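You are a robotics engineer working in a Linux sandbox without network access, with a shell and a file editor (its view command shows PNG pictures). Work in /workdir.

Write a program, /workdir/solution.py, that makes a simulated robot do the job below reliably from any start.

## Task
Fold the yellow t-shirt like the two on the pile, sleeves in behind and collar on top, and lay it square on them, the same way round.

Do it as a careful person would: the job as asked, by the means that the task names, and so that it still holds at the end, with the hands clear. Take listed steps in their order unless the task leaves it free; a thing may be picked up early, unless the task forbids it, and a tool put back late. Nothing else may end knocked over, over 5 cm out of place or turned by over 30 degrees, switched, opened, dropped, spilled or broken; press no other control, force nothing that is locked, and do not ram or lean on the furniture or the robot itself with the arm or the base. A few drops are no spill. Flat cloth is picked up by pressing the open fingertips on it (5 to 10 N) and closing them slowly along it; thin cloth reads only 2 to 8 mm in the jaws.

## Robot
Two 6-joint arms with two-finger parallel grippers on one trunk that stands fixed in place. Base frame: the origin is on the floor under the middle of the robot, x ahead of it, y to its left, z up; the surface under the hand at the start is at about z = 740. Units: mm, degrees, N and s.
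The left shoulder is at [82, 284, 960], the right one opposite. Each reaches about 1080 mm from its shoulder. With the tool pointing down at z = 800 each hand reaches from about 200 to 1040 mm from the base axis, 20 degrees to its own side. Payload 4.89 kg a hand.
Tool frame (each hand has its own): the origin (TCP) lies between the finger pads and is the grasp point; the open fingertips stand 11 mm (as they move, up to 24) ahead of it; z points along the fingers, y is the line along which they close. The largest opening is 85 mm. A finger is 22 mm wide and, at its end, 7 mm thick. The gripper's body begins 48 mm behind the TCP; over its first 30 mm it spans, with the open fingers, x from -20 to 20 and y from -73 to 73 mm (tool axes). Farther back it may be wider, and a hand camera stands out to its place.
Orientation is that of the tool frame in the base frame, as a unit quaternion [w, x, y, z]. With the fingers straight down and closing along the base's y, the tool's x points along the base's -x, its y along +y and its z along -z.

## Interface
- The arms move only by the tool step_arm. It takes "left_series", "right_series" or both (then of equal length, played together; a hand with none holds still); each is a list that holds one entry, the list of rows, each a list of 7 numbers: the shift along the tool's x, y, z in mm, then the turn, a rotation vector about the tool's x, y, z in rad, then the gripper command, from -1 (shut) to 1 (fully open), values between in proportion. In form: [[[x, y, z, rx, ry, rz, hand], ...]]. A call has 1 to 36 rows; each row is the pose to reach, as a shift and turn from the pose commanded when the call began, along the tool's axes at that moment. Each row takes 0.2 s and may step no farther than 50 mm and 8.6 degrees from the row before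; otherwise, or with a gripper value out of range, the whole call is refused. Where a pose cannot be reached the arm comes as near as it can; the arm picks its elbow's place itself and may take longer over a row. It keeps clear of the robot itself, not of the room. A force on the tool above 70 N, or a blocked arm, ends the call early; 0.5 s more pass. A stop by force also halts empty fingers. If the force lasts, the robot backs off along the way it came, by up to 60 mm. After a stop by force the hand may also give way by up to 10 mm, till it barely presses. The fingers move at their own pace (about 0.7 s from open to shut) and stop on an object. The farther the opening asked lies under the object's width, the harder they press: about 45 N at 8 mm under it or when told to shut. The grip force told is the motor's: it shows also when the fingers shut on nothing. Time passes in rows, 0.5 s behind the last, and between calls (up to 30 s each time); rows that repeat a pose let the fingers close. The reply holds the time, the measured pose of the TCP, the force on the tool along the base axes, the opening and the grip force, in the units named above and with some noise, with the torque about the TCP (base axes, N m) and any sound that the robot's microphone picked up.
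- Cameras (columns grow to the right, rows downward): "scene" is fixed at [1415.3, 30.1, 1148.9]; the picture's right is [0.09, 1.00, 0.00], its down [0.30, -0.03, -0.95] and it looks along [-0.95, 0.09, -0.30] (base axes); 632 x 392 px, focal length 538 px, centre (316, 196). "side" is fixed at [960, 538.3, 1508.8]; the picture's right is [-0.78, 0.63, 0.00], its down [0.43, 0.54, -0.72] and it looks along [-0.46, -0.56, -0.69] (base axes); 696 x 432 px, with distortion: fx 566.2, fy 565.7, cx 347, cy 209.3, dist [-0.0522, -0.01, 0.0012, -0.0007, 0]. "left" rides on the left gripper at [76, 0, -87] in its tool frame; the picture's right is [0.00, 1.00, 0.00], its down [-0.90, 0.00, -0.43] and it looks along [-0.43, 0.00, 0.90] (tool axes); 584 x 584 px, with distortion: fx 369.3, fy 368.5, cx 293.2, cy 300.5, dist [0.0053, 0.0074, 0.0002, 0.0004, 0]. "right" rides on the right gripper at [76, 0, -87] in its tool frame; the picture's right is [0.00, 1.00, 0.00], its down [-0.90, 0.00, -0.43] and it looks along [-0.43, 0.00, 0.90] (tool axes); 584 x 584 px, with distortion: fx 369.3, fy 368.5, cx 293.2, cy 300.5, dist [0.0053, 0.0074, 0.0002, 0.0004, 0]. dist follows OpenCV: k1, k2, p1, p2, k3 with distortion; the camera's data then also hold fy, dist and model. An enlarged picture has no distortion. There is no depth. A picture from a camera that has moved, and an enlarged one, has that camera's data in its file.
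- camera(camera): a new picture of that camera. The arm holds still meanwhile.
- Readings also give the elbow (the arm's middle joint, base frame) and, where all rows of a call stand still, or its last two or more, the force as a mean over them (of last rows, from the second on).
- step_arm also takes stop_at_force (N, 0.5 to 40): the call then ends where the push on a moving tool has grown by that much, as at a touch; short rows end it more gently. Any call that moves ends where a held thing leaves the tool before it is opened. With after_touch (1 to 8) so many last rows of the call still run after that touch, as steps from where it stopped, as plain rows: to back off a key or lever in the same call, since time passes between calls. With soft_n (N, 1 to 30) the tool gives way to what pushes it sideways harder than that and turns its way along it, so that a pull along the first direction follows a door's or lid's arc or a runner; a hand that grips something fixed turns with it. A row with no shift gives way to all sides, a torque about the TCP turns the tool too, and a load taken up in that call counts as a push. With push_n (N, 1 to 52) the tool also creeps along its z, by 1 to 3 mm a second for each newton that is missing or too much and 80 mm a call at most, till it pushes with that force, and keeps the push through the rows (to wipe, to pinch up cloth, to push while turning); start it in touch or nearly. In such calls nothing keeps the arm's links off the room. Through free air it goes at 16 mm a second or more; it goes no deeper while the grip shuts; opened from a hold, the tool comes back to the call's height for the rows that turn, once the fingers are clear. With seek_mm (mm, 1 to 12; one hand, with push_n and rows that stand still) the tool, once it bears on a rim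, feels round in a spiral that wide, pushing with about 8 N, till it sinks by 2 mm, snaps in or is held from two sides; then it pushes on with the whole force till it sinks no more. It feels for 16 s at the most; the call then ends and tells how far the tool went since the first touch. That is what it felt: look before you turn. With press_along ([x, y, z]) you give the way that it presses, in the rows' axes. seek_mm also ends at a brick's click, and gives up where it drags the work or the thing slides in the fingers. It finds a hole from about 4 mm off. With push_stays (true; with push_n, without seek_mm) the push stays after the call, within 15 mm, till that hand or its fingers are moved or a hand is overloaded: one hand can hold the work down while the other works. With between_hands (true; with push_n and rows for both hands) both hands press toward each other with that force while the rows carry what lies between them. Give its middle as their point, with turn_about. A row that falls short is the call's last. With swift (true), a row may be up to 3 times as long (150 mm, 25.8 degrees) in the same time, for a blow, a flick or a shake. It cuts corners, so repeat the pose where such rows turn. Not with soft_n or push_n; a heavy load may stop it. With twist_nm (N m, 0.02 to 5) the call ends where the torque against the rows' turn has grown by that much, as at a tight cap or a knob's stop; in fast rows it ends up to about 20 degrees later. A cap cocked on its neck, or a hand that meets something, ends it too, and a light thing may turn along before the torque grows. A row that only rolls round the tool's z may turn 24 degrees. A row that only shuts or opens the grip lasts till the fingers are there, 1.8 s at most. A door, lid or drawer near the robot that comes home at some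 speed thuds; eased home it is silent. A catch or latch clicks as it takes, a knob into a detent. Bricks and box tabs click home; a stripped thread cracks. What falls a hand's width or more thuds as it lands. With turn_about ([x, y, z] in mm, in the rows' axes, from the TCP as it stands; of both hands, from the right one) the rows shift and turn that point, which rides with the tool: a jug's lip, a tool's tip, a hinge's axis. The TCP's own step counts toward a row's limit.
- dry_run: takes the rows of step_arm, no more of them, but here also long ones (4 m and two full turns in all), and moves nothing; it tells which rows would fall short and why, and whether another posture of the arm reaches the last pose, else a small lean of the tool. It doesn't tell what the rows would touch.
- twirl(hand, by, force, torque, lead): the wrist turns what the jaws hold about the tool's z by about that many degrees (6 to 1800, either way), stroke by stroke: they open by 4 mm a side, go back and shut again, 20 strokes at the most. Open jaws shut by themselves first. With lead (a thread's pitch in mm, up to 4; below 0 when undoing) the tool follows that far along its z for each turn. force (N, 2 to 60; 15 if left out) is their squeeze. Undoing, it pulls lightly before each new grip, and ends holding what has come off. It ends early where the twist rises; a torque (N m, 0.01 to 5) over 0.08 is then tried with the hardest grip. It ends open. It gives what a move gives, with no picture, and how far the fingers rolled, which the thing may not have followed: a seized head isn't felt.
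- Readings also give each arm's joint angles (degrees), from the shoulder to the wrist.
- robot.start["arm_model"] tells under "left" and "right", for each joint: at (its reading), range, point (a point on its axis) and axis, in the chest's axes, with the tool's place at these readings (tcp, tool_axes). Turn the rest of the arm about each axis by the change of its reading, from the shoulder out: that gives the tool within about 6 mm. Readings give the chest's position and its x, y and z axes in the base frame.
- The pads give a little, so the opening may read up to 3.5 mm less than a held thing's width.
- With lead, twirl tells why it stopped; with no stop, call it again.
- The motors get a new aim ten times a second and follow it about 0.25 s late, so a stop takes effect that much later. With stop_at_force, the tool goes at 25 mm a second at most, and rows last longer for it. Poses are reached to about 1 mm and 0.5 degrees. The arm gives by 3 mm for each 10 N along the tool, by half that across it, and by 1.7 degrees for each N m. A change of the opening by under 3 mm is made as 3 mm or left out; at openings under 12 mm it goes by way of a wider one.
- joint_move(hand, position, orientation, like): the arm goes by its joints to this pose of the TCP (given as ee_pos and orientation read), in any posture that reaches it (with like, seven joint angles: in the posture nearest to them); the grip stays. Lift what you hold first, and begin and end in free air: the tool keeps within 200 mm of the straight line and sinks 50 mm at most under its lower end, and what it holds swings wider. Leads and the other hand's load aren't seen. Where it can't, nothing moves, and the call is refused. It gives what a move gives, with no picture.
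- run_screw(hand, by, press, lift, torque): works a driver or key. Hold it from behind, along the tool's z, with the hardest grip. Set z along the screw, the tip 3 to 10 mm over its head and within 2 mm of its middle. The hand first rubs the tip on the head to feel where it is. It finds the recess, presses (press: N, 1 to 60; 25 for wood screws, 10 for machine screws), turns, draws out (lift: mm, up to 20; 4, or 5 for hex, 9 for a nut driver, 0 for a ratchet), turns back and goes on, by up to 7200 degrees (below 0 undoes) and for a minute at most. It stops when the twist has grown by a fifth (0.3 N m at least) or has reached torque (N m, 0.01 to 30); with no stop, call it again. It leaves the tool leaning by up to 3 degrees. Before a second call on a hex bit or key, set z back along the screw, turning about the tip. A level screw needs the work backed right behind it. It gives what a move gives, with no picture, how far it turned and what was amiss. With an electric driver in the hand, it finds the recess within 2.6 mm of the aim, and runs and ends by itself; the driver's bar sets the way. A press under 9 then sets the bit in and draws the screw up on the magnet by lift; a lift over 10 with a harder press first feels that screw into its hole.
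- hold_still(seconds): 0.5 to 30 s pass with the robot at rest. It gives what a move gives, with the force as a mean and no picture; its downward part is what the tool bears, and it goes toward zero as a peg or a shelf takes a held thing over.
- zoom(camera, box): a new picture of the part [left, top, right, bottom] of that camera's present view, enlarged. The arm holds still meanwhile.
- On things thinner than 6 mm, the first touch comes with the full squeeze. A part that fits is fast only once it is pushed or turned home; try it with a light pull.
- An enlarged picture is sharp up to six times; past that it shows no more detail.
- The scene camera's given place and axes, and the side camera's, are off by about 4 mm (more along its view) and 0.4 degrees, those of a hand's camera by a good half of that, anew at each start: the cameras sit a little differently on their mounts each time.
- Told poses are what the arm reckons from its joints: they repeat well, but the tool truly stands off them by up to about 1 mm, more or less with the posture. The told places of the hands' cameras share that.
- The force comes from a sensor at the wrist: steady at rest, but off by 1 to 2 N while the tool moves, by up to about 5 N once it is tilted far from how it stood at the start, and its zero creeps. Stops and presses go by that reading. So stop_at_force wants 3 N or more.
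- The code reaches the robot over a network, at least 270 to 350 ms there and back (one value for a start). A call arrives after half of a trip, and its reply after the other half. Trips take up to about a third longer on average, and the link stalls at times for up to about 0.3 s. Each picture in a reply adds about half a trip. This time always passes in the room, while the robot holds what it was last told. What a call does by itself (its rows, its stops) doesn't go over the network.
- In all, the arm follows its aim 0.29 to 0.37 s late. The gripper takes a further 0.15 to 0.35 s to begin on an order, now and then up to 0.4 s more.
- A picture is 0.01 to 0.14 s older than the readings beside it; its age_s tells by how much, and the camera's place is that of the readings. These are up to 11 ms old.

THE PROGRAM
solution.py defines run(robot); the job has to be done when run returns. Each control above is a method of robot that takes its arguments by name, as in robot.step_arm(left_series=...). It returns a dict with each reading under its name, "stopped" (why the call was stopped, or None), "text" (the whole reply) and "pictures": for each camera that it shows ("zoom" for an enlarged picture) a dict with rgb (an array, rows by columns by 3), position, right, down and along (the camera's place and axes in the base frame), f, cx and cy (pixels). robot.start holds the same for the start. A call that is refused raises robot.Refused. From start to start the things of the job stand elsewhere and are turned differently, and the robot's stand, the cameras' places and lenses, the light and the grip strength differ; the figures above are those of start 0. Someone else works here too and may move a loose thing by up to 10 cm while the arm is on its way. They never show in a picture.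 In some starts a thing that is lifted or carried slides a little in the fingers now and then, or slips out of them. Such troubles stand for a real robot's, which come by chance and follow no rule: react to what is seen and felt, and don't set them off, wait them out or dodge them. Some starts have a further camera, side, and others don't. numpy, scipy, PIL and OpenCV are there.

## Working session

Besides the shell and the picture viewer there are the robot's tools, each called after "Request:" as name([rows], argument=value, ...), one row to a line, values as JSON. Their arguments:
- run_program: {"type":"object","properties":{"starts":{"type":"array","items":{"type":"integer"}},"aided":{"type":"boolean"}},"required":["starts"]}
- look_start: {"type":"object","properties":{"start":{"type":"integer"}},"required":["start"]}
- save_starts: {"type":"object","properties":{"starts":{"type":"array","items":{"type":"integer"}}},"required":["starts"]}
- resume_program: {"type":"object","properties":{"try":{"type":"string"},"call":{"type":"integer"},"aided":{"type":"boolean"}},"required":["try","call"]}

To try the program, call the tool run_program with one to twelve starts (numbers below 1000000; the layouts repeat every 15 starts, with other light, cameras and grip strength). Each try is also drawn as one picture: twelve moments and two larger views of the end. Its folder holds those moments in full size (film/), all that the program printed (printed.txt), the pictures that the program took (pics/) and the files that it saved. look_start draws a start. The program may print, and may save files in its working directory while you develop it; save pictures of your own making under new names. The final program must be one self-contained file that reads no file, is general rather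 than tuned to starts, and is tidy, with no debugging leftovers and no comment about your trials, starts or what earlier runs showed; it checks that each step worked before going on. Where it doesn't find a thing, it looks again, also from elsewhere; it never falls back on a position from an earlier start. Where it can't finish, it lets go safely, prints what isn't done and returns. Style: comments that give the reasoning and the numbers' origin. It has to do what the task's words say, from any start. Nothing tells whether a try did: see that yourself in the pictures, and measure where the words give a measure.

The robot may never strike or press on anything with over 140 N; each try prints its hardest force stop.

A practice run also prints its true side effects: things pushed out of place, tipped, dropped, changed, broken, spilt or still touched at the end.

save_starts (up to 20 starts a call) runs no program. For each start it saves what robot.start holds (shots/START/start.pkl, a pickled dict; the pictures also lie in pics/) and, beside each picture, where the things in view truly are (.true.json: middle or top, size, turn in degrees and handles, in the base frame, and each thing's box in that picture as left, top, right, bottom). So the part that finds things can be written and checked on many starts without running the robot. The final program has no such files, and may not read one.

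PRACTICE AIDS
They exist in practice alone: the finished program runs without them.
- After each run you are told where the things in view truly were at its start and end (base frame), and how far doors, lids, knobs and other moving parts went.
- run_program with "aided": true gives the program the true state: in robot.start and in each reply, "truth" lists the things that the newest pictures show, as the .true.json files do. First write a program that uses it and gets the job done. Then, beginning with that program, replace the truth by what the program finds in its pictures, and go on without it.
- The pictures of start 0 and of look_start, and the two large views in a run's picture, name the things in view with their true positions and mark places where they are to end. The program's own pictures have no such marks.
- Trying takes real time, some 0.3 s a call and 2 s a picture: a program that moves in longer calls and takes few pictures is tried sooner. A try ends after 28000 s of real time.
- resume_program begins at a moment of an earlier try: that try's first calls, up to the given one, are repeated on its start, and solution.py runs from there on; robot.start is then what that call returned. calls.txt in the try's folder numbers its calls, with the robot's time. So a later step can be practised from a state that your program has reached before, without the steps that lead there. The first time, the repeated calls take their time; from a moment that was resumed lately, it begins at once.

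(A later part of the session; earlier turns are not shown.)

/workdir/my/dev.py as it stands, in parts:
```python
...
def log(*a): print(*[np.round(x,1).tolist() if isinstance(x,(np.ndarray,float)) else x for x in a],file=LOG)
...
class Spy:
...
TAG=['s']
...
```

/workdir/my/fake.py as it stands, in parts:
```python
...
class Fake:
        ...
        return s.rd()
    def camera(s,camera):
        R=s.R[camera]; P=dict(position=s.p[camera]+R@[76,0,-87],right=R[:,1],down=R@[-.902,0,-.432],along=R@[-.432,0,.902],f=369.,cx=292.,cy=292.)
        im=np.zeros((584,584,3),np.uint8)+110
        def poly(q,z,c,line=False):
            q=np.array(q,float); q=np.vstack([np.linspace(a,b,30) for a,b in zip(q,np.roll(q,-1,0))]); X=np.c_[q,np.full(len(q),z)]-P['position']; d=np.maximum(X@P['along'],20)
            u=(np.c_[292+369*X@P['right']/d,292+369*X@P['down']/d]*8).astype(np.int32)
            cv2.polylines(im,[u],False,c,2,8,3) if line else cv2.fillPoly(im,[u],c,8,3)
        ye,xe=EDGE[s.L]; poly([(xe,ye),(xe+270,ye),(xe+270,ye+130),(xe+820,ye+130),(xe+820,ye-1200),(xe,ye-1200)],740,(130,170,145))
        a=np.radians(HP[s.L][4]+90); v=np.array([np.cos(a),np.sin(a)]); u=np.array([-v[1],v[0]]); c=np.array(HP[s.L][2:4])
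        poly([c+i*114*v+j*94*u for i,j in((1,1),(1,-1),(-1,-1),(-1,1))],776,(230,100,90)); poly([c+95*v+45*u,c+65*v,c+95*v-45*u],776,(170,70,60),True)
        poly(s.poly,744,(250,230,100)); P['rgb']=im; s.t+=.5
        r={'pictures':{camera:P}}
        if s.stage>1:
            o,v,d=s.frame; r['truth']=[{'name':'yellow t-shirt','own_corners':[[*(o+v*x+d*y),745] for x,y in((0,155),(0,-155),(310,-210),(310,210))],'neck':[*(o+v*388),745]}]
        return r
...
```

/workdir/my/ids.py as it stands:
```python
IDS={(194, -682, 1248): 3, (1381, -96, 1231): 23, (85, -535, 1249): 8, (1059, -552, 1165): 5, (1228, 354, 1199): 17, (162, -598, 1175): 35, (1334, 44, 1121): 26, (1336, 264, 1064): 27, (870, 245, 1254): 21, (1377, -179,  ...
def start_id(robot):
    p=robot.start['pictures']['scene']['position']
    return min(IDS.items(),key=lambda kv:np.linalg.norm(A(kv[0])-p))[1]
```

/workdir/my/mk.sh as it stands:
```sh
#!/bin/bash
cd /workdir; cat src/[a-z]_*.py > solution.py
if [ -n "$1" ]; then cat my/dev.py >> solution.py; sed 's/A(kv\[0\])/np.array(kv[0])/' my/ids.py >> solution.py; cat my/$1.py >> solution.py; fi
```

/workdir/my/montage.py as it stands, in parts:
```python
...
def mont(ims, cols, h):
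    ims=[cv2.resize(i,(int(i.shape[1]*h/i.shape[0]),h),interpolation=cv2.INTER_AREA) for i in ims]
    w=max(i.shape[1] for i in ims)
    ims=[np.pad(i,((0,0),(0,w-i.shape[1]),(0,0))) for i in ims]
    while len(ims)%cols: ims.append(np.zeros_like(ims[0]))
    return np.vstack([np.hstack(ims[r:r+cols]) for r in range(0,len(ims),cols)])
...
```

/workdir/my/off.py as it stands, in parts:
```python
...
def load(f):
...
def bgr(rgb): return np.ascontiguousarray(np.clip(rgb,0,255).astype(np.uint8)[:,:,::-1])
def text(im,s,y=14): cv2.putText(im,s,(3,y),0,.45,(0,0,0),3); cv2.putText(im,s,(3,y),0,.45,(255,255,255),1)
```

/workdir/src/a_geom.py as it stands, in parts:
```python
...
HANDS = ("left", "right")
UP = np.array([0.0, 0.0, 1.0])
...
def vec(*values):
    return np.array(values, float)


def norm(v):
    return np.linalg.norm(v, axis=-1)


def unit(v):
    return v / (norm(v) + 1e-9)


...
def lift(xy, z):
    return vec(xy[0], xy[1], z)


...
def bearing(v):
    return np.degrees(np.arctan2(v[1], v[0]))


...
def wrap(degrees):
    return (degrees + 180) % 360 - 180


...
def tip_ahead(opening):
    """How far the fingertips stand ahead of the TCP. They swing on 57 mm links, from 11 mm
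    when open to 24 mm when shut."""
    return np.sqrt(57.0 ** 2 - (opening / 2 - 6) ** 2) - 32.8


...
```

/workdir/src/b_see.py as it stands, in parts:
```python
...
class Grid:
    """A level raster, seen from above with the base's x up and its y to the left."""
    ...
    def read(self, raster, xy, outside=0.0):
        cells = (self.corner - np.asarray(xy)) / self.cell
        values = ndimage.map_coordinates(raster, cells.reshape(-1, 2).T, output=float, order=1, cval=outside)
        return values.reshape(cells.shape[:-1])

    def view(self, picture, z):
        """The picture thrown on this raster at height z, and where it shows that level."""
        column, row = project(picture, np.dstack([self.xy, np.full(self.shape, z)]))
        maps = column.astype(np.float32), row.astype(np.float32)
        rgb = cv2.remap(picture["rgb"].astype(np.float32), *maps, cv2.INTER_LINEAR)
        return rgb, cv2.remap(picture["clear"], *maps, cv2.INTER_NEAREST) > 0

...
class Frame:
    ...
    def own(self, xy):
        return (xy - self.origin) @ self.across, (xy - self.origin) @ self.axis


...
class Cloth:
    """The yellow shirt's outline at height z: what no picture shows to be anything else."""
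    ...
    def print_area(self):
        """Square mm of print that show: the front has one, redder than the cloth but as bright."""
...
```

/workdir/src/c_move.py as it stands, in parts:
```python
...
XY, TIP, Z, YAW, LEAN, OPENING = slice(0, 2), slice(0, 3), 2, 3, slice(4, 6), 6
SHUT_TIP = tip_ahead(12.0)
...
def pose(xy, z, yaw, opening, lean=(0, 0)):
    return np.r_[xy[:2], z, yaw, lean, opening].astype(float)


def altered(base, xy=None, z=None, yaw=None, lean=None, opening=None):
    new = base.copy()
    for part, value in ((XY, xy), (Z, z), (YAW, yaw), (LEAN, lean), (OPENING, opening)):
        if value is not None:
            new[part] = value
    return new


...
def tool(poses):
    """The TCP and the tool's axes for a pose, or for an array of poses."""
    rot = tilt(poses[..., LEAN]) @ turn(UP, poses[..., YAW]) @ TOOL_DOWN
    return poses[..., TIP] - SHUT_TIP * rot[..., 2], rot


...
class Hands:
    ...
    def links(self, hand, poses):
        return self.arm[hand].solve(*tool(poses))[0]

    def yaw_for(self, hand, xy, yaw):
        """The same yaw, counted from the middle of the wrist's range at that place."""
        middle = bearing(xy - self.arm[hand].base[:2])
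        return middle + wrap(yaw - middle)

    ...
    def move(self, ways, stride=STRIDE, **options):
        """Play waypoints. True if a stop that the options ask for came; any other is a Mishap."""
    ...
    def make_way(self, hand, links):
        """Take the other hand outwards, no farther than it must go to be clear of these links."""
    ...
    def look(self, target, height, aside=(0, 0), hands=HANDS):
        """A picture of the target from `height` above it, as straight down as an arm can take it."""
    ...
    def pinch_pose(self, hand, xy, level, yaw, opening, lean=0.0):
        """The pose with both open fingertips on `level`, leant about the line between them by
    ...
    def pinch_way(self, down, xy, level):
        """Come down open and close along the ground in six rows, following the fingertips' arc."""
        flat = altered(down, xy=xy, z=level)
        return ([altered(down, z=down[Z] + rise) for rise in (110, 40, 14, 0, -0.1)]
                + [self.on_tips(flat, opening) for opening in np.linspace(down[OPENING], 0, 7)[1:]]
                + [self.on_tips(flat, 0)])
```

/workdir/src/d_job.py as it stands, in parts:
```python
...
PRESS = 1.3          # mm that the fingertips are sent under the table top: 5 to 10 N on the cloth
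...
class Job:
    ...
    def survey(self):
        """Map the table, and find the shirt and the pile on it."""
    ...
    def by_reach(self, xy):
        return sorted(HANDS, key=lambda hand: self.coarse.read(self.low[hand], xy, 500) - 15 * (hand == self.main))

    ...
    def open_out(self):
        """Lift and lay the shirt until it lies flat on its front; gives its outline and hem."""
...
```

```bash
cd /workdir; cat > my/e7.py <<'E'
VAR={0:('sh','along','mid','vert'),2:('hs','along','wide','vert'),3:('mhs','along','mid','scoop'),4:('sh','perp','wide','scoop'),
     5:('two','along','two','vert'),7:('two','along','mid','scoop'),8:('hs','perp','mid','vert'),9:('sh','along','wide','scoop'),
     10:('msh','along','collar','vert'),12:('sh','along','mid','vert'),13:('two','perp','two','scoop'),14:('msh','perp','mid','vert')}
def fold_way(job,hand,a,b,closing,opening,flip,pick=16,drop=42,under=0.,onto=14.,rise=.72):
    H=job.hands; d=unit(b-a); level=job.level-PRESS+under
    yaw=bearing(d)+flip+(90 if closing=='perp' else 0)
    down=H.pinch_pose(hand,a,level,yaw,opening,0 if closing=='perp' else pick*(-1 if flip else 1))
    if down is None: return None
    pinch=H.pinch_way(down,a,level); first=pinch[-1]; r=norm(b-a)/2; arc=[]
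    if closing=='perp': drop=min(drop,35); onto+=6
    for t in (.15,.3,.5,.7,.85,1):
        arc.append(altered(first,xy=a+d*r*(1-np.cos(np.pi*t))*.6+d*2*r*t*.4,z=job.level+(onto+7)*t+rise*r*np.sin(np.pi*t),lean=first[LEAN]*(1-t)-drop*t*d,opening=0))
    e=arc[-1]
    arc+=[altered(e,opening=32),altered(e,xy=b+22*d,z=e[Z]+22,opening=32),altered(e,xy=b+30*d,z=e[Z]+110,lean=e[LEAN]*.5,opening=32)]
    return pinch,arc
def fold(job,a,b,closing,opening,**k):
    H=job.hands; best=None
    for hand in job.by_reach((a+b)/2):
        for flip in (0,180):
            w=fold_way(job,hand,a,b,closing,opening,flip,**k)
            rows=w and H.rows({hand:w[0]+w[1]})
            if rows:
                c=len(rows[hand])+(3*(flip!=0) if closing=='along' else 0)+10*(hand!=job.main)
                if best is None or c<best[0]: best=(c,hand,w,flip)
    if best is None: log('NO PLAN',a,b); return
    _,hand,w,flip=best; log('fold',hand,a,b,flip)
    now=H.at[hand]
    H.make_way(hand,H.links(hand,H.rows({hand:w[0]+w[1]})[hand]))
    H.move({hand:w[0]})
    try: H.move({hand:w[1]},stride=40)
    except Mishap as m:
        log('mishap',m); n=altered(H.at[hand],opening=40); H.move({hand:[n,altered(n,z=n[Z]+100)]})
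def fold2(job,pairs,closing,opening,**k):
    H=job.hands
    for order in (pairs,pairs[::-1]):
        for flips in itertools.product((0,180),repeat=2):
            w={h:fold_way(job,h,a,b,closing,opening,f,**k) for h,(a,b),f in zip(HANDS,order,flips)}
            if all(w.values()) and H.rows({h:w[h][0]+w[h][1] for h in HANDS}):
                log('fold2',flips); H.move({h:w[h][0] for h in HANDS})
                try: H.move({h:w[h][1] for h in HANDS},stride=40)
                except Mishap as m:
                    log('mishap',m); H.move({h:[altered(H.at[h],opening=40),altered(H.at[h],z=H.at[h][Z]+100,opening=40)] for h in HANDS})
                return True
    log('NO PLAN two')
def peek(job,tag,height=470):
    TAG[0]=tag; p=job.hands.look(lift(job.shirt_at,job.level),height,hands=(job.main,))
    return Cloth(Grid(job.shirt_at,400,2.),[p],job.level+8)
def run(robot):
    spy=Spy(robot,215); job=Job(spy); sid=start_id(robot); log('start',sid,VAR.get(sid%15)); H=job.hands
    order,closing,hemv,carry=VAR.get(sid%15,VAR[0])
    try:
        job.survey(); log('pile',job.pile.frame.origin,bearing(job.pile.frame.axis),job.pile.width,job.pile.length,job.pile.top,job.pile.contrast,'level',job.level,spy.pile and (spy.pile['centre'],spy.pile['yaw']))
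        TAG[0]='o'
        Job.is_flat=lambda s,c,h: (log('flat?',h.fault,h.width,c.area/1000,c.run(h.frame.at(0,15),h.frame.axis)+15,c.print_area()),c.area>115000)[1]
        cloth,hem=job.open_out(); F=hem.frame; E=hem.width/2; o=92
        log('frame',F.origin,bearing(F.axis),E)
        across=lambda p,side: F.at(side*(2*o+13)-F.own(p)[0],F.own(p)[1])
        for side in (1,-1):
            def point(kind):
                u,v=F.own(cloth.edge); inset=13 if closing=='along' else 10
                if kind=='s':
                    k=np.argmax(np.where(v>240,side*u,-1e9)); p=F.at(u[k]-side*(inset+3),v[k]); return p,across(p,side)
                if kind=='m':
                    p=F.at(side*(E-inset),190); return p,across(p,side)
                oc=np.array(spy.y['own_corners'])[:2]; c=max(oc,key=lambda p:side*F.own(p[:2])[0]); cu,cv=F.own(c[:2])
                v0=12 if closing=='along' else 16
                return F.at(cu-side*inset,cv+v0),across(F.at(side*(E-inset),v0),side)
            op=44
            if order=='two' and fold2(job,[point('s'),point('h')],closing,op):
                cloth=peek(job,f'side{side}'); continue
            for kind in (order if order!='two' else 'sh'):
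                a,b=point(kind)
                if side*(F.own(a)[0]-F.own(b)[0])<45: log('skip',kind); continue
                fold(job,a,b,closing,op); cloth=peek(job,f'side{side}{kind}')
        u,v=F.own(cloth.edge); top=v.max(); v0=-cloth.run(F.at(0,30),-F.axis)+30; vf=top-222; to=lambda v:2*vf+18-v; log('top',top,v0)
        if hemv=='two' and fold2(job,[(F.at(s*68,v0+12),F.at(s*68,to(v0+12))) for s in(1,-1)],'perp',44,under=2,onto=24): pass
        elif hemv=='wide': fold(job,F.at(0,v0+14),F.at(0,to(v0+14)),'along',85,under=2,onto=24)
        elif hemv=='collar':
            t=cloth.run(F.at(0,30),F.axis)+30; fold(job,F.at(0,t-18),F.at(0,2*vf-18-(t-18)),'perp',60,under=0,onto=20)
        else: fold(job,F.at(0,v0+12),F.at(0,to(v0+12)),'perp',44,onto=24)
        job.shirt_at=F.at(0,top-110 if hemv!='collar' else 100); cloth=peek(job,'half')
        H.look(lift(job.shirt_at,job.level),200,aside=vec(0,-300),hands=(job.main,))
        u,v=F.own(cloth.edge); sg=-1 if hemv=='collar' else 1; inward=sg*F.axis
        uc=(u.max()+u.min())/2; c=F.at(uc,F.own(cloth.centre)[1]); edge=c-inward*cloth.run(c,-inward)
        P=job.pile; hand=job.main; level=job.level-PRESS
        go=-P.frame.axis; dth=wrap(bearing(go)-bearing(F.axis)); end=P.frame.at(0,-P.length/2+14); L=225
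        for flip in (90,-90):
            yaw=H.yaw_for(hand,edge,bearing(inward)+flip)
            if carry=='vert':
                a=edge+16*inward; down=H.pinch_pose(hand,a,level+1,yaw,60)
                if down is None: continue
                pinch=H.pinch_way(down,a,level+1)
            else:
                def at(w,s,z=0):
                    p=pose(edge+s*inward,level+.6+z,yaw,w,32*inward); R=tool(p)[1]; y=R[:,1]*np.sign(R[2,1])
                    p[TIP]+=(SHUT_TIP-tip_ahead(max(w,12)))*R[:,2]+y*(w/2)+UP*2; return p
                pinch=[at(64,-22,110),at(64,-22,40),at(64,-22,12),at(64,-20),at(64,-5),at(64,10)]+[at(w,10) for w in(53,42,31,20,10,0,0)]
            f=pinch[-1]; y2=yaw+dth
            way_=[altered(f,z=f[Z]+40,xy=f[XY]+10*inward),altered(f,xy=f[XY]+130*inward,z=job.level+250,lean=(0,0)),altered(f,xy=f[XY]+130*inward,z=P.top+L+25,lean=(0,0)),pose(end-(L+45)*go,P.top+L+20,y2,0,-15*go)]
            lay=[pose(end-(L-50)*go,P.top+L-40,y2,0,-30*go),pose(end-35*go,P.top+45,y2,0,-48*go),pose(end,P.top+16,y2,0,-50*go),pose(end,P.top+16,y2,34,-50*go),pose(end+35*go,P.top+40,y2,34,-50*go),pose(end+50*go,P.top+150,y2,34,-20*go)]
            if H.rows({hand:pinch+way_+lay}):
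                H.move({hand:pinch}); H.move({hand:way_}); TAG[0]='hang'
                p=spy.camera(camera='scene')['pictures'].get('scene')
                if p: cv2.imwrite('hang.jpg',p['rgb'][:,:,::-1])
                H.move({hand:lay},stride=36); break
        else: log('NO PLAN carry')
        job.shirt_at=P.frame.origin; cloth=peek(job,'end',420)
        H.look(lift(job.shirt_at,job.level+40),160,aside=vec(-250,-150),hands=(job.main,))
    except TimeUp: log('time up')
    except Exception: log(traceback.format_exc())
E
sed -i "s/    def camera(s,camera):/    def camera(s,camera):\n        if camera=='scene': return {'pictures':{}}/" my/fake.py
my/mk.sh e7; python3 my/fake.py 0,2,3,4,5,7,8,9,10,12,13,14 | grep -v '^flat\|^pile\|^frame\|^top'
```

```text
== start 0 sim 182 cpu 2.8
start 0 ('sh', 'along', 'mid', 'vert')
lay 7.5 [320.0, -220.0] 190 (0, 0)
lay 5.6 [700.0, -320.0] 10 (0, 0)
fold right [454.3, -558.9] [421.0, -377.8] 0
fold right [738.5, -456.1] [720.9, -371.1] 0
fold right [386.3, -182.5] [420.1, -366.2] 0
fold right [687.7, -176.7] [701.3, -264.6] 0
fold right [713.1, -317.5] [355.4, -383.3] 0
== start 2 sim 174 cpu 3.2
start 2 ('hs', 'along', 'wide', 'vert')
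lay 32.6 [580.0, -440.0] 210 (0, 0)
lay 11.3 [620.0, -100.0] 40 (0, 0)
fold right [722.3, -199.6] [665.1, -133.3] 180
fold right [525.1, -427.4] [409.2, -290.4] 180
fold right [539.8, 18.0] [595.2, -50.7] 0
fold right [281.1, -136.8] [400.9, -278.4] 0
fold right [630.2, -92.0] [354.8, -325.0] 180
== start 3 sim 201 cpu 3.1
start 3 ('mhs', 'along', 'mid', 'scoop')
lay 11.1 [320.0, -400.0] 180 (0, 0)
lay 11.4 [740.0, -220.0] 30 (0, 0)
fold right [669.0, -426.4] [624.8, -349.8] 180
fold right [823.4, -335.8] [778.9, -260.7] 180
fold right [589.3, -526.7] [498.0, -368.8] 180
fold right [526.2, -179.2] [570.5, -255.9] 0
fold right [681.4, -89.8] [724.6, -166.8] 0
fold right [400.1, -196.0] [493.0, -356.7] 0
fold right [752.6, -213.2] [437.1, -395.6] 0
== start 4 sim 170 cpu 3.4
start 4 ('sh', 'perp', 'wide', 'scoop')
lay 12.1 [280.0, -440.0] 180 (0, 0)
lay 27.2 [760.0, -240.0] 30 (0, 0)
fold right [611.3, -550.5] [516.0, -385.5] 180
fold right [841.5, -360.4] [793.7, -280.4] 180
fold right [418.9, -213.3] [515.0, -379.4] 0
fold right [696.5, -109.3] [742.4, -191.7] 0
fold right [770.7, -234.6] [459.3, -414.5] 180
== start 5 sim 140 cpu 4.0
start 5 ('two', 'along', 'two', 'vert')
lay 8.5 [300.0, -340.0] 190 (0, 0)
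lay 10.3 [680.0, 20.0] 40 (0, 0)
fold2 (0, 0)
NO PLAN two
skip s
skip h
NO PLAN two
fold right [665.9, 7.9] [427.1, -191.4] 0
== start 7 sim 144 cpu 2.6
start 7 ('two', 'along', 'mid', 'scoop')
lay 8.1 [240.0, 20.0] 180 (0, 0)
lay 9.7 [640.0, -200.0] -40 (0, 0)
fold2 (0, 0)
NO PLAN two
skip s
skip h
fold left [624.2, -187.3] [477.6, -67.2] 180
== start 8 sim 169 cpu 2.7
start 8 ('hs', 'perp', 'mid', 'vert')
lay 18.3 [300.0, -400.0] 180 (0, 0)
lay 13.3 [700.0, -180.0] 40 (0, 0)
fold right [801.1, -284.5] [740.1, -213.6] 180
fold right [607.5, -510.8] [485.9, -366.9] 180
fold right [614.8, -62.3] [674.1, -135.5] 0
fold right [358.9, -214.7] [482.0, -360.6] 0
fold right [711.7, -170.7] [433.1, -405.9] 0
== start 9 sim 175 cpu 3.7
start 9 ('sh', 'along', 'wide', 'scoop')
lay 19.0 [320.0, -440.0] 180 (0, 0)
lay 42.2 [760.0, -260.0] 30 (0, 0)
fold right [609.9, -567.9] [517.6, -408.1] 180
fold right [843.4, -375.8] [798.7, -300.9] 180
fold right [420.4, -235.9] [513.5, -396.9] 0
fold right [701.5, -129.8] [744.4, -207.0] 0
fold right [770.7, -254.5] [459.3, -434.6] 180
== start 10 sim 202 cpu 3.9
start 10 ('msh', 'along', 'collar', 'vert')
lay 15.0 [380.0, -220.0] 220 (0, 0)
lay 8.9 [660.0, -20.0] 40 (0, 0)
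fold right [627.0, -236.1] [569.6, -168.5] 180
fold right [565.1, -347.5] [449.7, -211.6] 180
fold right [762.3, -119.7] [705.3, -53.3] 180
fold right [442.1, -18.4] [499.5, -85.9] 0
fold right [321.1, -56.8] [441.9, -199.1] 0
fold right [579.8, 98.0] [635.1, 29.3] 0
fold right [396.6, -244.4] [696.1, 10.0] 180
== start 12 sim 174 cpu 2.6
start 12 ('sh', 'along', 'mid', 'vert')
lay 9.6 [300.0, -420.0] 190 (0, 0)
lay 10.3 [700.0, -140.0] 40 (0, 0)
fold right [606.1, -469.1] [487.6, -328.9] 180
fold right [802.3, -239.6] [745.2, -173.4] 180
fold right [361.0, -176.8] [480.6, -318.3] 0
fold right [619.8, -22.0] [675.2, -90.6] 0
fold right [711.7, -130.7] [433.1, -366.1] 0
== start 13 sim 101 cpu 2.7
start 13 ('two', 'perp', 'two', 'scoop')
lay 8.2 [240.0, -20.0] 180 (0, 0)
lay 10.8 [620.0, -240.0] -40 (0, 0)
fold2 (180, 0)
NO PLAN two
fold left [668.8, 173.5] [350.6, -226.6] 0
Traceback (most recent call last):
  File "/workdir/solution.py", line 1086, in run
    fold(job,a,b,closing,op); cloth=peek(job,f'side{side}{kind}')
    ~~~~^^^^^^^^^^^^^^^^^^^^
  File "/workdir/solution.py", line 1040, in fold
    H.make_way(hand,H.links(hand,H.rows({hand:w[0]+w[1]})[hand]))
    ~~~~~~~~~~^^^^^^^^^^^^^^^^^^^^^^^^^^^^^^^^^^^^^^^^^^^^^^^^^^^
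  File "/workdir/solution.py", line 610, in make_way
    raise Mishap("the arms are in each other's way")
sol.Mishap: the arms are in each other's way

== start 14 sim 190 cpu 3.9
start 14 ('msh', 'perp', 'mid', 'vert')
lay 19.5 [300.0, -180.0] 170 (0, 0)
lay 9.5 [640.0, -20.0] 40 (0, 0)
fold right [608.5, -238.3] [547.4, -166.1] 180
fold right [547.0, -349.7] [427.4, -208.3] 180
fold right [741.2, -124.5] [680.2, -53.7] 180
fold right [420.1, -15.7] [481.2, -87.9] 0
fold right [299.1, -54.5] [423.0, -200.9] 0
fold right [554.8, 97.7] [614.0, 24.5] 0
fold right [651.7, -10.7] [373.3, -246.4] 0
```

Request:
run_program(starts=[0,2,3,4,5,7,8,9,10,12,13,14], aided=true)

```text
start 0: the program ran to its end; ended at 217 s after 65 calls; force stops 0; side effects: none; picture: runs/007_start0/film.png
truly, at the start (base frame, mm): yellow t-shirt middle [801.0, 66.0, 762.0], its own corners (two of the hem, then the upper outer ends) [[767.0, 85.0, 742.0], [749.0, 69.0, 742.0], [782.0, -23.0, 741.0], [730.0, 183.0, 743.0]], the middle of its top edge [817.0, 114.0, 741.0], 27% lying open; folded red t-shirt middle [839.0, -186.0, 771.0], turned -93.0 degrees; folded blue t-shirt middle [849.0, -187.0, 750.0], turned -96.0 degrees
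truly, at the end (base frame, mm): yellow t-shirt middle [432.0, -385.0, 759.0], its own corners (two of the hem, then the upper outer ends) [[356.0, -408.0, 744.0], [379.0, -391.0, 792.0], [492.0, -455.0, 756.0], [417.0, -366.0, 749.0]], the middle of its top edge [333.0, -397.0, 742.0], 22% lying open; folded red t-shirt middle [842.0, -187.0, 771.0], turned -93.0 degrees

start 2: the program ran to its end; ended at 218 s after 69 calls; force stops 0; side effects: none; picture: runs/007_start2/film.png
truly, at the start (base frame, mm): yellow t-shirt middle [703.0, -82.0, 762.0], its own corners (two of the hem, then the upper outer ends) [[664.0, -74.0, 742.0], [652.0, -95.0, 741.0], [710.0, -173.0, 741.0], [601.0, 9.0, 743.0]], the middle of its top edge [704.0, -32.0, 741.0], 27% lying open; folded red t-shirt middle [740.0, -361.0, 771.0], turned -90.0 degrees; folded blue t-shirt middle [750.0, -358.0, 750.0], turned -92.0 degrees
truly, at the end (base frame, mm): yellow t-shirt middle [453.0, -282.0, 759.0], its own corners (two of the hem, then the upper outer ends) [[472.0, -252.0, 784.0], [459.0, -271.0, 784.0], [471.0, -309.0, 751.0], [414.0, -255.0, 754.0]], the middle of its top edge [354.0, -371.0, 742.0], 29% lying open; folded red t-shirt middle [724.0, -338.0, 771.0], turned -98.0 degrees; folded blue t-shirt middle [746.0, -358.0, 750.0], turned -90.0 degrees

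start 3: the program ran to its end; ended at 218 s after 73 calls; force stops 0; side effects: none; picture: runs/007_start3/film.png
truly, at the start (base frame, mm): yellow t-shirt middle [844.0, -177.0, 762.0], its own corners (two of the hem, then the upper outer ends) [[804.0, -176.0, 742.0], [796.0, -198.0, 741.0], [867.0, -265.0, 741.0], [727.0, -105.0, 743.0]], the middle of its top edge [836.0, -127.0, 741.0], 27% lying open; folded red t-shirt middle [880.0, -485.0, 771.0], turned -69.0 degrees; folded blue t-shirt middle [888.0, -476.0, 750.0], turned -72.0 degrees
truly, at the end (base frame, mm): yellow t-shirt middle [392.0, -438.0, 745.0], its own corners (two of the hem, then the upper outer ends) [[284.0, -198.0, 687.0], [465.0, -402.0, 741.0], [307.0, -639.0, 749.0], [574.0, -289.0, 742.0]], the middle of its top edge [520.0, -543.0, 742.0], 62% lying open

start 4: the program ran to its end; ended at 124 s after 56 calls; force stops 0; side effects: none; picture: runs/007_start4/film.png
truly, at the start (base frame, mm): yellow t-shirt middle [794.0, -222.0, 762.0], its own corners (two of the hem, then the upper outer ends) [[755.0, -216.0, 742.0], [744.0, -237.0, 741.0], [807.0, -311.0, 741.0], [686.0, -137.0, 742.0]], the middle of its top edge [791.0, -171.0, 741.0], 28% lying open; folded red t-shirt middle [828.0, -521.0, 771.0], turned -88.0 degrees; folded blue t-shirt middle [839.0, -516.0, 750.0], turned -90.0 degrees
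truly, at the end (base frame, mm): yellow t-shirt middle [574.0, -284.0, 738.0], its own corners (two of the hem, then the upper outer ends) [[673.0, -69.0, 689.0], [819.0, -287.0, 752.0], [589.0, -465.0, 747.0], [383.0, -205.0, 647.0]], the middle of its top edge [406.0, -381.0, 743.0], 87% lying open; folded red t-shirt middle [828.0, -521.0, 771.0], turned -88.0 degrees; folded blue t-shirt middle [839.0, -516.0, 750.0], turned -90.0 degrees

start 5: the program ran to its end; ended at 220 s after 74 calls; force stops 0; side effects: none; picture: runs/007_start5/film.png
truly, at the start (base frame, mm): yellow t-shirt middle [708.0, 26.0, 762.0], its own corners (two of the hem, then the upper outer ends) [[669.0, 34.0, 742.0], [657.0, 13.0, 742.0], [715.0, -65.0, 741.0], [607.0, 117.0, 743.0]], the middle of its top edge [709.0, 76.0, 741.0], 27% lying open; folded red t-shirt middle [791.0, -253.0, 771.0], turned -112.0 degrees; folded blue t-shirt middle [800.0, -249.0, 750.0], turned -114.0 degrees
truly, at the end (base frame, mm): yellow t-shirt middle [759.0, -243.0, 803.0], its own corners (two of the hem, then the upper outer ends) [[860.0, -221.0, 811.0], [809.0, -339.0, 789.0], [759.0, -272.0, 809.0], [812.0, -236.0, 822.0]], the middle of its top edge [839.0, -300.0, 801.0], 21% lying open; folded red t-shirt middle [791.0, -253.0, 771.0], turned -112.0 degrees; folded blue t-shirt middle [800.0, -249.0, 750.0], turned -114.0 degrees

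start 7: the program ran to its end; ended at 165 s after 55 calls; force stops 0; side effects: none; picture: runs/007_start7/film.png
truly, at the start (base frame, mm): yellow t-shirt middle [733.0, 359.0, 762.0], its own corners (two of the hem, then the upper outer ends) [[696.0, 372.0, 742.0], [682.0, 352.0, 741.0], [731.0, 268.0, 741.0], [647.0, 466.0, 734.0]], the middle of its top edge [739.0, 409.0, 741.0], 27% lying open
truly, at the end (base frame, mm): yellow t-shirt middle [487.0, -114.0, 750.0], its own corners (two of the hem, then the upper outer ends) [[638.0, 40.0, 773.0], [681.0, -76.0, 759.0], [462.0, -182.0, 767.0], [383.0, -141.0, 766.0]], the middle of its top edge [321.0, -214.0, 742.0], 45% lying open

start 8: the program ran to its end; ended at 218 s after 69 calls; force stops 0; side effects: none; picture: runs/007_start8/film.png
truly, at the start (base frame, mm): yellow t-shirt middle [842.0, -171.0, 762.0], its own corners (two of the hem, then the upper outer ends) [[802.0, -172.0, 742.0], [796.0, -195.0, 741.0], [871.0, -257.0, 741.0], [721.0, -107.0, 743.0]], the middle of its top edge [830.0, -122.0, 741.0], 27% lying open; folded red t-shirt middle [807.0, -482.0, 771.0], turned -105.0 degrees; folded blue t-shirt middle [817.0, -482.0, 750.0], turned -107.0 degrees
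truly, at the end (base frame, mm): yellow t-shirt middle [488.0, -350.0, 756.0], its own corners (two of the hem, then the upper outer ends) [[484.0, -381.0, 767.0], [389.0, -447.0, 742.0], [514.0, -336.0, 748.0], [429.0, -313.0, 755.0]], the middle of its top edge [405.0, -411.0, 742.0], 27% lying open; folded red t-shirt middle [807.0, -482.0, 771.0], turned -105.0 degrees

start 9: the program ran to its end; ended at 221 s after 74 calls; force stops 0; side effects: none; picture: runs/007_start9/film.png
truly, at the start (base frame, mm): yellow t-shirt middle [836.0, -206.0, 762.0], its own corners (two of the hem, then the upper outer ends) [[798.0, -200.0, 742.0], [786.0, -221.0, 742.0], [847.0, -296.0, 741.0], [731.0, -119.0, 743.0]], the middle of its top edge [835.0, -156.0, 741.0], 27% lying open
truly, at the end (base frame, mm): yellow t-shirt middle [862.0, -505.0, 801.0], its own corners (two of the hem, then the upper outer ends) [[966.0, -446.0, 793.0], [1012.0, -493.0, 779.0], [841.0, -523.0, 813.0], [828.0, -414.0, 781.0]], the middle of its top edge [938.0, -496.0, 806.0], 24% lying open; folded red t-shirt middle [895.0, -497.0, 771.0], turned -78.0 degrees; folded blue t-shirt middle [905.0, -485.0, 750.0], turned -80.0 degrees

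start 10: the program ran to its end; ended at 167 s after 61 calls; force stops 0; side effects: child tee is still touched; picture: runs/007_start10/film.png
truly, at the start (base frame, mm): yellow t-shirt middle [743.0, 20.0, 766.0], its own corners (two of the hem, then the upper outer ends) [[707.0, 34.0, 742.0], [694.0, 14.0, 742.0], [750.0, -66.0, 741.0], [648.0, 110.0, 741.0]], the middle of its top edge [748.0, 75.0, 741.0], 24% lying open; folded red t-shirt middle [766.0, -286.0, 771.0], turned -95.0 degrees; folded blue t-shirt middle [776.0, -287.0, 750.0], turned -97.0 degrees
truly, at the end (base frame, mm): yellow t-shirt middle [394.0, -111.0, 762.0], its own corners (two of the hem, then the upper outer ends) [[409.0, -24.0, 744.0], [327.0, -102.0, 787.0], [506.0, -103.0, 748.0], [368.0, -23.0, 741.0]], the middle of its top edge [311.0, -92.0, 806.0], 22% lying open; folded red t-shirt middle [766.0, -286.0, 771.0], turned -95.0 degrees

start 12: the program ran to its end; ended at 221 s after 72 calls; force stops 0; side effects: child tee is still touched; picture: runs/007_start12/film.png
truly, at the start (base frame, mm): yellow t-shirt middle [759.0, -105.0, 762.0], its own corners (two of the hem, then the upper outer ends) [[721.0, -97.0, 742.0], [709.0, -117.0, 742.0], [766.0, -196.0, 741.0], [658.0, -13.0, 743.0]], the middle of its top edge [760.0, -55.0, 741.0], 27% lying open; folded red t-shirt middle [808.0, -429.0, 771.0], turned -114.0 degrees; folded blue t-shirt middle [817.0, -424.0, 750.0], turned -116.0 degrees
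truly, at the end (base frame, mm): yellow t-shirt middle [512.0, -287.0, 756.0], its own corners (two of the hem, then the upper outer ends) [[467.0, -224.0, 791.0], [483.0, -356.0, 752.0], [565.0, -314.0, 750.0], [481.0, -263.0, 750.0]], the middle of its top edge [418.0, -339.0, 742.0], 23% lying open; folded red t-shirt middle [808.0, -429.0, 771.0], turned -114.0 degrees; folded blue t-shirt middle [817.0, -424.0, 750.0], turned -116.0 degrees

start 13: the program ran to its end; ended at 216 s after 72 calls; force stops 0; side effects: none; picture: runs/007_start13/film.png
truly, at the start (base frame, mm): yellow t-shirt middle [696.0, 330.0, 762.0], its own corners (two of the hem, then the upper outer ends) [[660.0, 346.0, 742.0], [645.0, 328.0, 742.0], [685.0, 240.0, 741.0], [615.0, 440.0, 743.0]], the middle of its top edge [708.0, 379.0, 741.0], 27% lying open; folded red t-shirt middle [749.0, 60.0, 771.0], turned -64.0 degrees; folded blue t-shirt middle [756.0, 65.0, 750.0], turned -67.0 degrees
truly, at the end (base frame, mm): yellow t-shirt middle [736.0, 54.0, 802.0], its own corners (two of the hem, then the upper outer ends) [[807.0, 121.0, 793.0], [837.0, 57.0, 785.0], [867.0, 78.0, 782.0], [703.0, 71.0, 793.0]], the middle of its top edge [814.0, 79.0, 804.0], 24% lying open; folded red t-shirt middle [749.0, 60.0, 771.0], turned -64.0 degrees; folded blue t-shirt middle [756.0, 65.0, 750.0], turned -67.0 degrees

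start 14: the program ran to its end; ended at 219 s after 82 calls; force stops 0; side effects: none; picture: runs/007_start14/film.png
truly, at the start (base frame, mm): yellow t-shirt middle [774.0, 52.0, 762.0], its own corners (two of the hem, then the upper outer ends) [[738.0, 67.0, 742.0], [722.0, 49.0, 741.0], [764.0, -39.0, 741.0], [695.0, 165.0, 737.0]], the middle of its top edge [784.0, 101.0, 741.0], 27% lying open; folded red t-shirt middle [777.0, -283.0, 771.0], turned -72.0 degrees; folded blue t-shirt middle [786.0, -273.0, 750.0], turned -75.0 degrees
truly, at the end (base frame, mm): yellow t-shirt middle [506.0, -237.0, 752.0], its own corners (two of the hem, then the upper outer ends) [[505.0, -68.0, 752.0], [515.0, -259.0, 742.0], [483.0, -467.0, 741.0], [589.0, -10.0, 750.0]], the middle of its top edge [494.0, -221.0, 759.0], 39% lying open
```

```bash
cd /workdir; for s in 0 2 3 4 5 7 8 9 10 12 13 14; do echo "== $s"; grep -v '^t=\|^pic' runs/007_start$s/log.txt | cut -c1-170 | grep -v '^  '; grep '^t=' runs/007_start$s/log.txt | grep -i 'left the\|block' | cut -c1-200; done
```

```text
== 0
start 0 ('sh', 'along', 'mid', 'vert')
pile [834.0, -187.5] -2.9 179.9 217.0 781.9 0.50213253 level 740.3 ([839.0, -186.0, 771.0], -93.0)
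lay 7.4 [320.0, -220.0] 190 (0, 0)
flat? 1.1 311.6 95.8 277.0 0.0
lay 5.1 [700.0, -320.0] 10 (0, 0)
flat? 0.7 314.2 138.4 418.0 0.0
frame [713.8, -305.7] -165.9 157.1
fold right [503.2, -543.5] [463.9, -387.1] 180
fold right [684.2, -436.3] [715.0, -359.9] 0
fold right [353.5, -208.4] [394.4, -371.0] 0
fold right [617.5, -157.5] [689.2, -257.4] 0
top 409.6 -13.0
fold right [714.7, -305.5] [331.5, -402.0] 0
time up
== 2
start 2 ('hs', 'along', 'wide', 'vert')
pile [740.8, -362.8] 1.2 179.3 218.4 780.8 1.7175993 level 739.3 ([740.0, -361.0, 771.0], -90.0)
lay 26.8 [600.0, -460.0] 220 (0, 0)
flat? 2.5 296.4 93.0 264.0 0.0
lay 9.9 [640.0, -100.0] 40 (0, 0)
flat? 0.5 310.3 134.0 414.0 148.0
frame [650.3, -95.7] -135.7 155.1
fold right [718.3, -199.1] [679.9, -143.4] 180
fold right [567.6, -413.7] [467.7, -311.2] 180
fold right [536.5, -0.7] [603.4, -64.8] 0
fold right [338.5, -166.3] [434.1, -264.4] 0
top 406.2 -17.0
fold right [652.4, -93.6] [371.4, -367.4] 180
time up
== 3
start 3 ('mhs', 'along', 'mid', 'scoop')
pile [875.8, -488.9] 21.5 180.6 219.3 779.9 2.2353678 level 739.2 ([880.0, -485.0, 771.0], -69.0)
lay 11.0 [320.0, -400.0] 180 (0, 0)
flat? 1.0 314.7 91.9 260.0 4628.0
lay 11.5 [740.0, -400.0] 0 (0, 0)
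flat? 0.4 323.1 138.2 418.0 8804.0
lay 30.0 [320.0, -340.0] 180 (0, 0)
flat? 1.0 321.0 137.6 420.0 2168.0
lay 11.5 [740.0, -400.0] 0 (0, 0)
put down a pinch missed the cloth
lay 11.0 [320.0, -400.0] 180 (0, 0)
time up
== 4
start 4 ('sh', 'perp', 'wide', 'scoop')
pile [826.2, -520.7] 4.3 180.9 221.4 780.6 2.1032686 level 739.2 ([828.0, -521.0, 771.0], -88.0)
lay 12.0 [280.0, -440.0] 180 (0, 0)
flat? 1.3 311.8 95.7 271.0 0.0
lay 8.2 [740.0, -180.0] 30 (0, 0)
lay 12.0 [280.0, -440.0] 180 (0, -180)
put down an arm fell short
put down an arm fell short
put down an arm fell short
put down an arm fell short
put down an arm fell short
put down an arm fell short
put down an arm fell short
put down an arm fell short
Traceback (most recent call last):
<run_path>.GiveUp: the shirt could not be laid out flat

== 5
start 5 ('two', 'along', 'two', 'vert')
pile [786.8, -253.2] -21.0 181.7 219.8 780.9 0.54995364 level 739.3 ([791.0, -253.0, 771.0], -112.0)
lay 8.3 [300.0, -340.0] 190 (0, 0)
flat? 1.4 309.5 92.8 271.0 0.0
lay 9.3 [680.0, 20.0] 40 (0, 0)
flat? 0.8 317.1 139.2 420.0 0.0
frame [691.5, 37.2] -137.2 158.5
fold2 (0, 0)
fold2 (0, 0)
top 417.4 -20.0
NO PLAN two
fold right [697.3, 42.6] [385.7, -246.0] 0
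== 7
start 7 ('two', 'along', 'mid', 'scoop')
pile [781.3, 59.5] 12.3 181.8 221.8 780.9 1.8759712 level 739.8 ([784.0, 62.0, 771.0], -79.0)
lay 5.2 [260.0, 0.0] 180 (0, 0)
flat? 1.7 311.3 95.7 273.0 672.0
lay 7.5 [640.0, -20.0] 30 (0, 0)
flat? 0.3 316.2 135.5 413.0 0.0
frame [662.3, -11.1] -149.9 158.1
fold2 (0, 0)
fold2 (0, 0)
top 415.0 -22.0
fold left [671.0, -6.1] [304.3, -218.9] 0
Traceback (most recent call last):
<run_path>.Mishap: the arms are in each other's way

== 8
start 8 ('hs', 'perp', 'mid', 'vert')
pile [805.5, -480.4] -14.0 181.7 221.0 781.2 0.5170715 level 739.6 ([807.0, -482.0, 771.0], -105.0)
lay 10.1 [280.0, -420.0] 180 (0, 0)
flat? 1.1 310.4 92.1 267.0 296.0
lay 12.1 [700.0, -180.0] 40 (0, 0)
flat? 0.4 321.9 139.3 421.0 0.0
frame [722.6, -168.6] -140.6 160.9
fold right [799.3, -286.4] [739.5, -214.4] 180
fold right [617.2, -495.7] [506.5, -361.1] 180
fold right [632.0, -71.9] [680.9, -143.2] 0
fold right [362.0, -246.1] [451.9, -355.4] 0
top 423.6 -14.0
fold right [724.1, -167.4] [395.8, -437.4] 0
time up
== 9
start 9 ('sh', 'along', 'wide', 'scoop')
pile [891.0, -498.1] 14.0 177.9 216.9 781.6 2.0164428 level 739.5 ([894.0, -497.0, 771.0], -78.0)
lay 11.5 [360.0, -440.0] 190 (0, -180)
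flat? 1.3 309.8 94.5 280.0 376.0
lay 13.7 [760.0, -240.0] 40 (0, 0)
flat? 0.6 314.0 140.7 418.0 0.0
frame [780.9, -230.2] -143.1 157.0
fold right [656.0, -575.8] [532.3, -410.8] 180
fold right [814.6, -382.8] [803.1, -279.8] 0
fold right [463.6, -260.5] [544.7, -368.6] 0
fold right [636.2, -155.6] [739.5, -195.0] 0
top 420.5 -5.0
fold right [773.7, -235.6] [456.1, -473.7] 180
time up
== 10
start 10 ('msh', 'along', 'collar', 'vert')
pile [765.1, -287.9] -3.9 180.3 218.4 781.2 0.49321043 level 739.7 ([766.0, -286.0, 771.0], -95.0)
lay 12.4 [380.0, -220.0] 220 (0, 0)
put down a pose is out of reach
lay 12.4 [380.0, -220.0] 220 (0, 0)
put down a pose is out of reach
lay 12.4 [380.0, -220.0] 220 (0, 0)
put down stopped in row 15 (left hand): the arm was blocked (arm near the other arm); the commanded pose is now the measured one
Traceback (most recent call last):
<run_path>.Mishap: stopped in row 15 (left hand): the arm was blocked (arm near the other arm); the commanded pose is now the measured one

During handling of the above exception, another exception occurred:

Traceback (most recent call last):
<run_path>.Mishap: stopped in row 15 (right hand): the held thing left the tool; the commanded pose is now the measured one

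t=163.2 #60 real=90 | l20 [322, -115, 810] F=[0.4, -1.9, -1.8] w=7.6 | r20 [474, -299, 808] F=[-1.4, 1.3, -0.4] w=4.8 stopped in row 15 (left hand): the arm was blocked (arm near the other arm); the c
t=167.0 #61 real=77 | l17 [322, -113, 810] F=[-0.3, 1.1, -2.3] w=6.8 | r17 [483, -292, 1101] F=[-0.6, -0.4, 0.0] w=0.0 stopped in row 15 (right hand): the held thing left the tool; the commanded pose 
== 12
start 12 ('sh', 'along', 'mid', 'vert')
pile [804.8, -426.3] -23.6 181.1 219.4 780.0 0.51841635 level 738.9 ([808.0, -429.0, 771.0], -114.0)
lay 10.0 [300.0, -420.0] 190 (0, 0)
flat? 0.9 314.0 99.6 283.0 0.0
lay 10.4 [700.0, -140.0] 40 (0, 0)
flat? 0.5 322.9 140.2 418.0 0.0
frame [721.2, -130.3] -141.4 161.4
fold right [631.4, -437.7] [524.3, -303.6] 180
fold right [762.5, -281.3] [742.1, -175.7] 0
fold right [353.9, -195.5] [453.2, -319.9] 0
fold right [574.7, -69.6] [681.5, -99.8] 0
top 409.2 -13.0
fold right [722.0, -129.7] [413.7, -375.7] 0
time up
== 13
start 13 ('two', 'perp', 'two', 'scoop')
pile [746.8, 57.6] 27.9 179.9 219.4 779.7 2.0065458 level 739.0 ([749.0, 60.0, 771.0], -64.0)
lay 8.0 [320.0, -260.0] 190 (0, 0)
flat? 1.3 313.7 96.7 277.0 0.0
lay 10.6 [640.0, -220.0] -40 (0, 0)
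flat? 0.7 319.8 138.4 419.0 0.0
frame [665.4, -230.4] 143.2 159.9
fold2 (180, 0)
fold2 (0, 0)
top 416.5 -16.0
fold2 (0, 180)
time up
== 14
start 14 ('msh', 'perp', 'mid', 'vert')
pile [774.4, -284.0] 18.9 179.3 216.7 781.0 1.9308479 level 739.5 ([777.0, -283.0, 771.0], -72.0)
lay 17.5 [380.0, -240.0] 220 (0, 0)
put down a pose is out of reach
lay 17.5 [380.0, -240.0] 220 (0, 0)
put down a pose is out of reach
lay 17.5 [380.0, -240.0] 220 (0, 0)
put down a pose is out of reach
lay 17.5 [380.0, -240.0] 220 (0, 0)
put down a pose is out of reach
time up
```

```bash
cd /workdir; cat > my/os.py.txt <<'E'
E
rm my/os.py.txt; cat > my/osheet.py <<'E'
"""ortho contact sheet: osheet.py RUN starts pattern cols h half"""
exec(open('/workdir/my/off.py').read())
run,starts,pat,cols,h,half=sys.argv[1],sys.argv[2].split(','),sys.argv[3],int(sys.argv[4]),int(sys.argv[5]),int(sys.argv[6])
import re
ims=[]
for s in starts:
    row=[]
    for f in sorted(glob.glob(f'/workdir/runs/{run}_start{s}/p*.pkl')):
        n=f.split('/')[-1][:-4]
        if not re.search(pat,n): continue
        p,t,d=load(f); H=p['position'][2]-745
        if 'top' in sys.argv and H<520 and n.endswith('_o'): continue
        aim=p['along']*np.cos(.19)-p['down']*np.sin(.19); c=p['position']+aim*H/-aim[2]
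        if aim[2]>-.72: im=bgr(p['rgb'][40:400,110:470])
        else:
            g=Grid(c,half+60,4.); cl=Cloth(g,[p],748)
            g=Grid(cl.centre if cl.found else c,half,2*half/h); im=bgr(g.view(p,748 if 'end' not in n else 790)[0])
        im=cv2.resize(im,(h,h)); text(im,f"{s} {n} t={d['t']:.0f}"); row.append(im)
    if 'rows' in sys.argv:
        row=row[:cols*2]
        while len(row)%cols: row.append(np.zeros((h,h,3),np.uint8))
    ims+=row
cv2.imwrite('/workdir/my/v.png',mont(ims,cols,h))
E
rm -f my/v.png; python3 my/osheet.py 007 0,2,3,4,5,7,8,9,10,12,13,14 '_o$' 9 215 300 top
```

```text
(no output)
```

View /workdir/my/v.png

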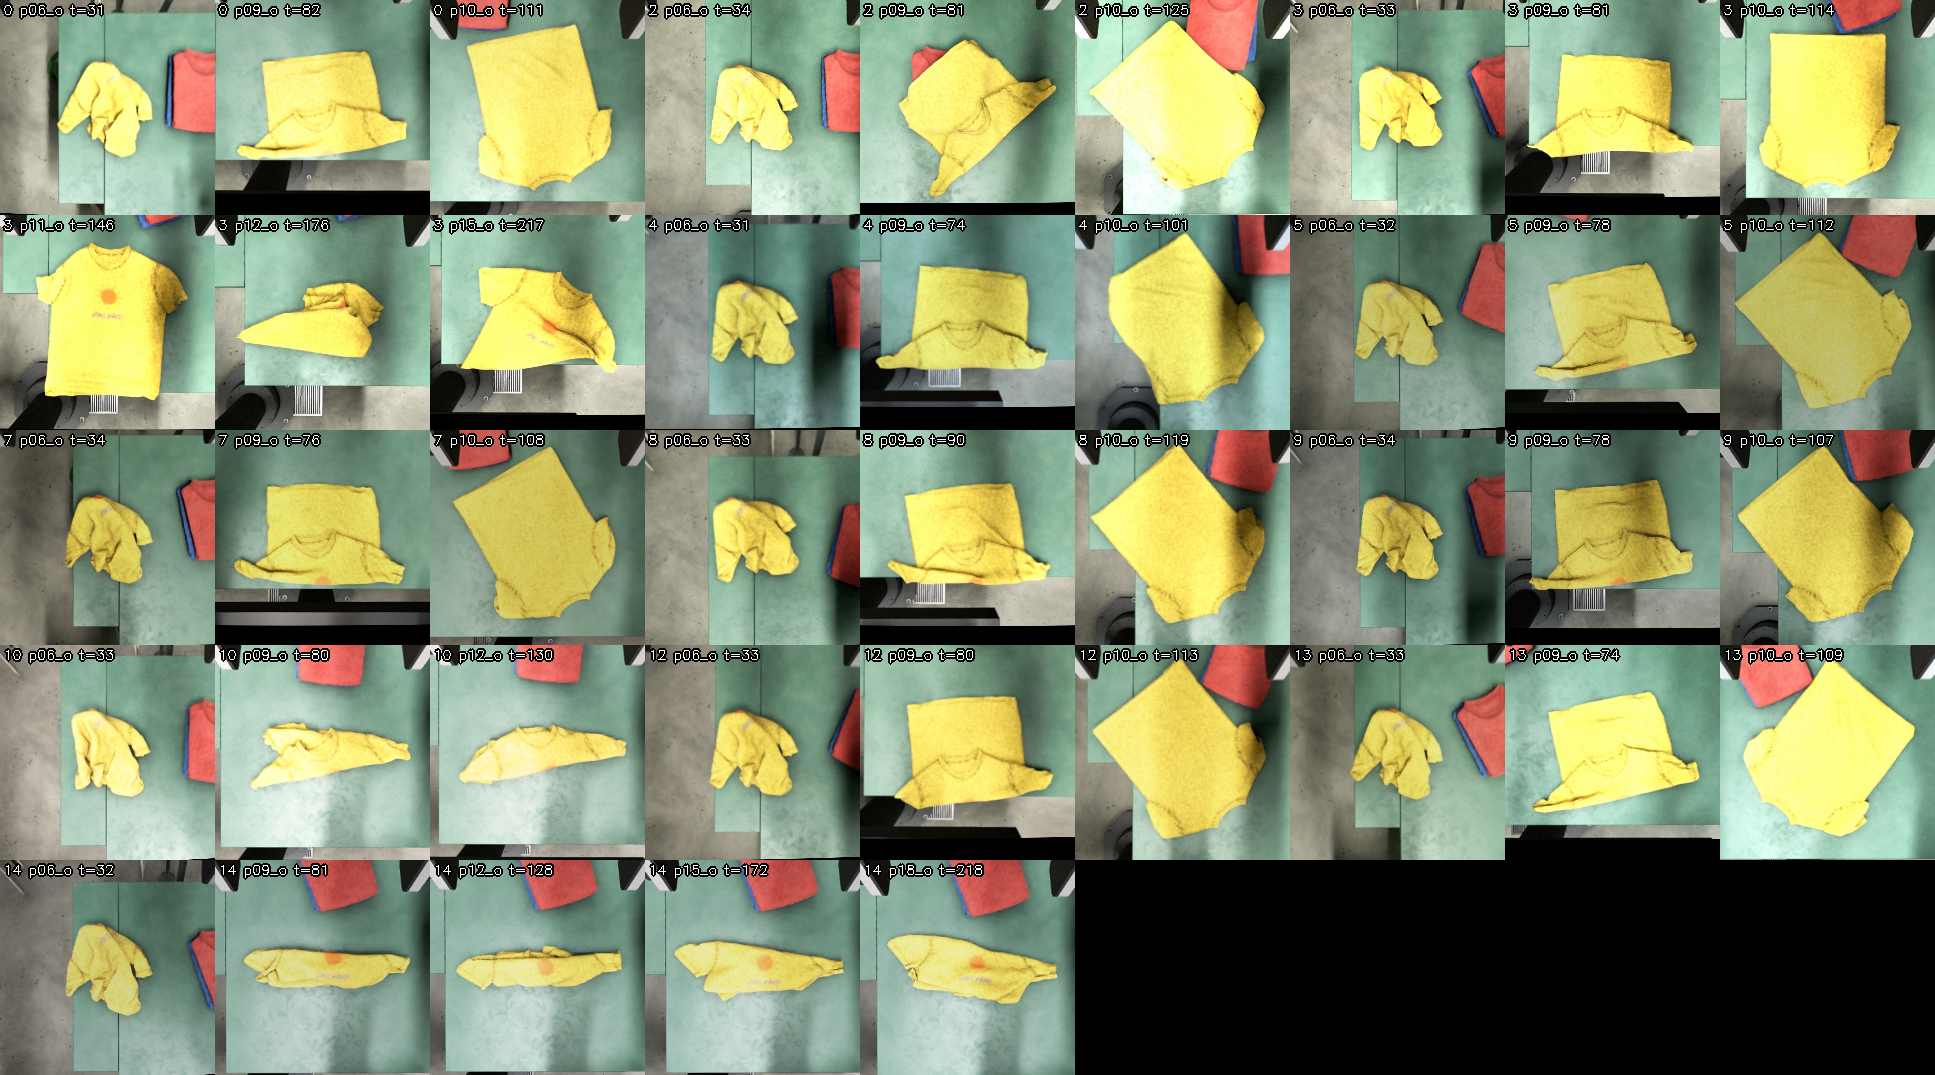

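```bash
cd /workdir; rm -f my/v.png; python3 my/osheet.py 007 0,2,8,9,12 'side|half|end' 7 272 260 rows
```

```text
(no output)
```

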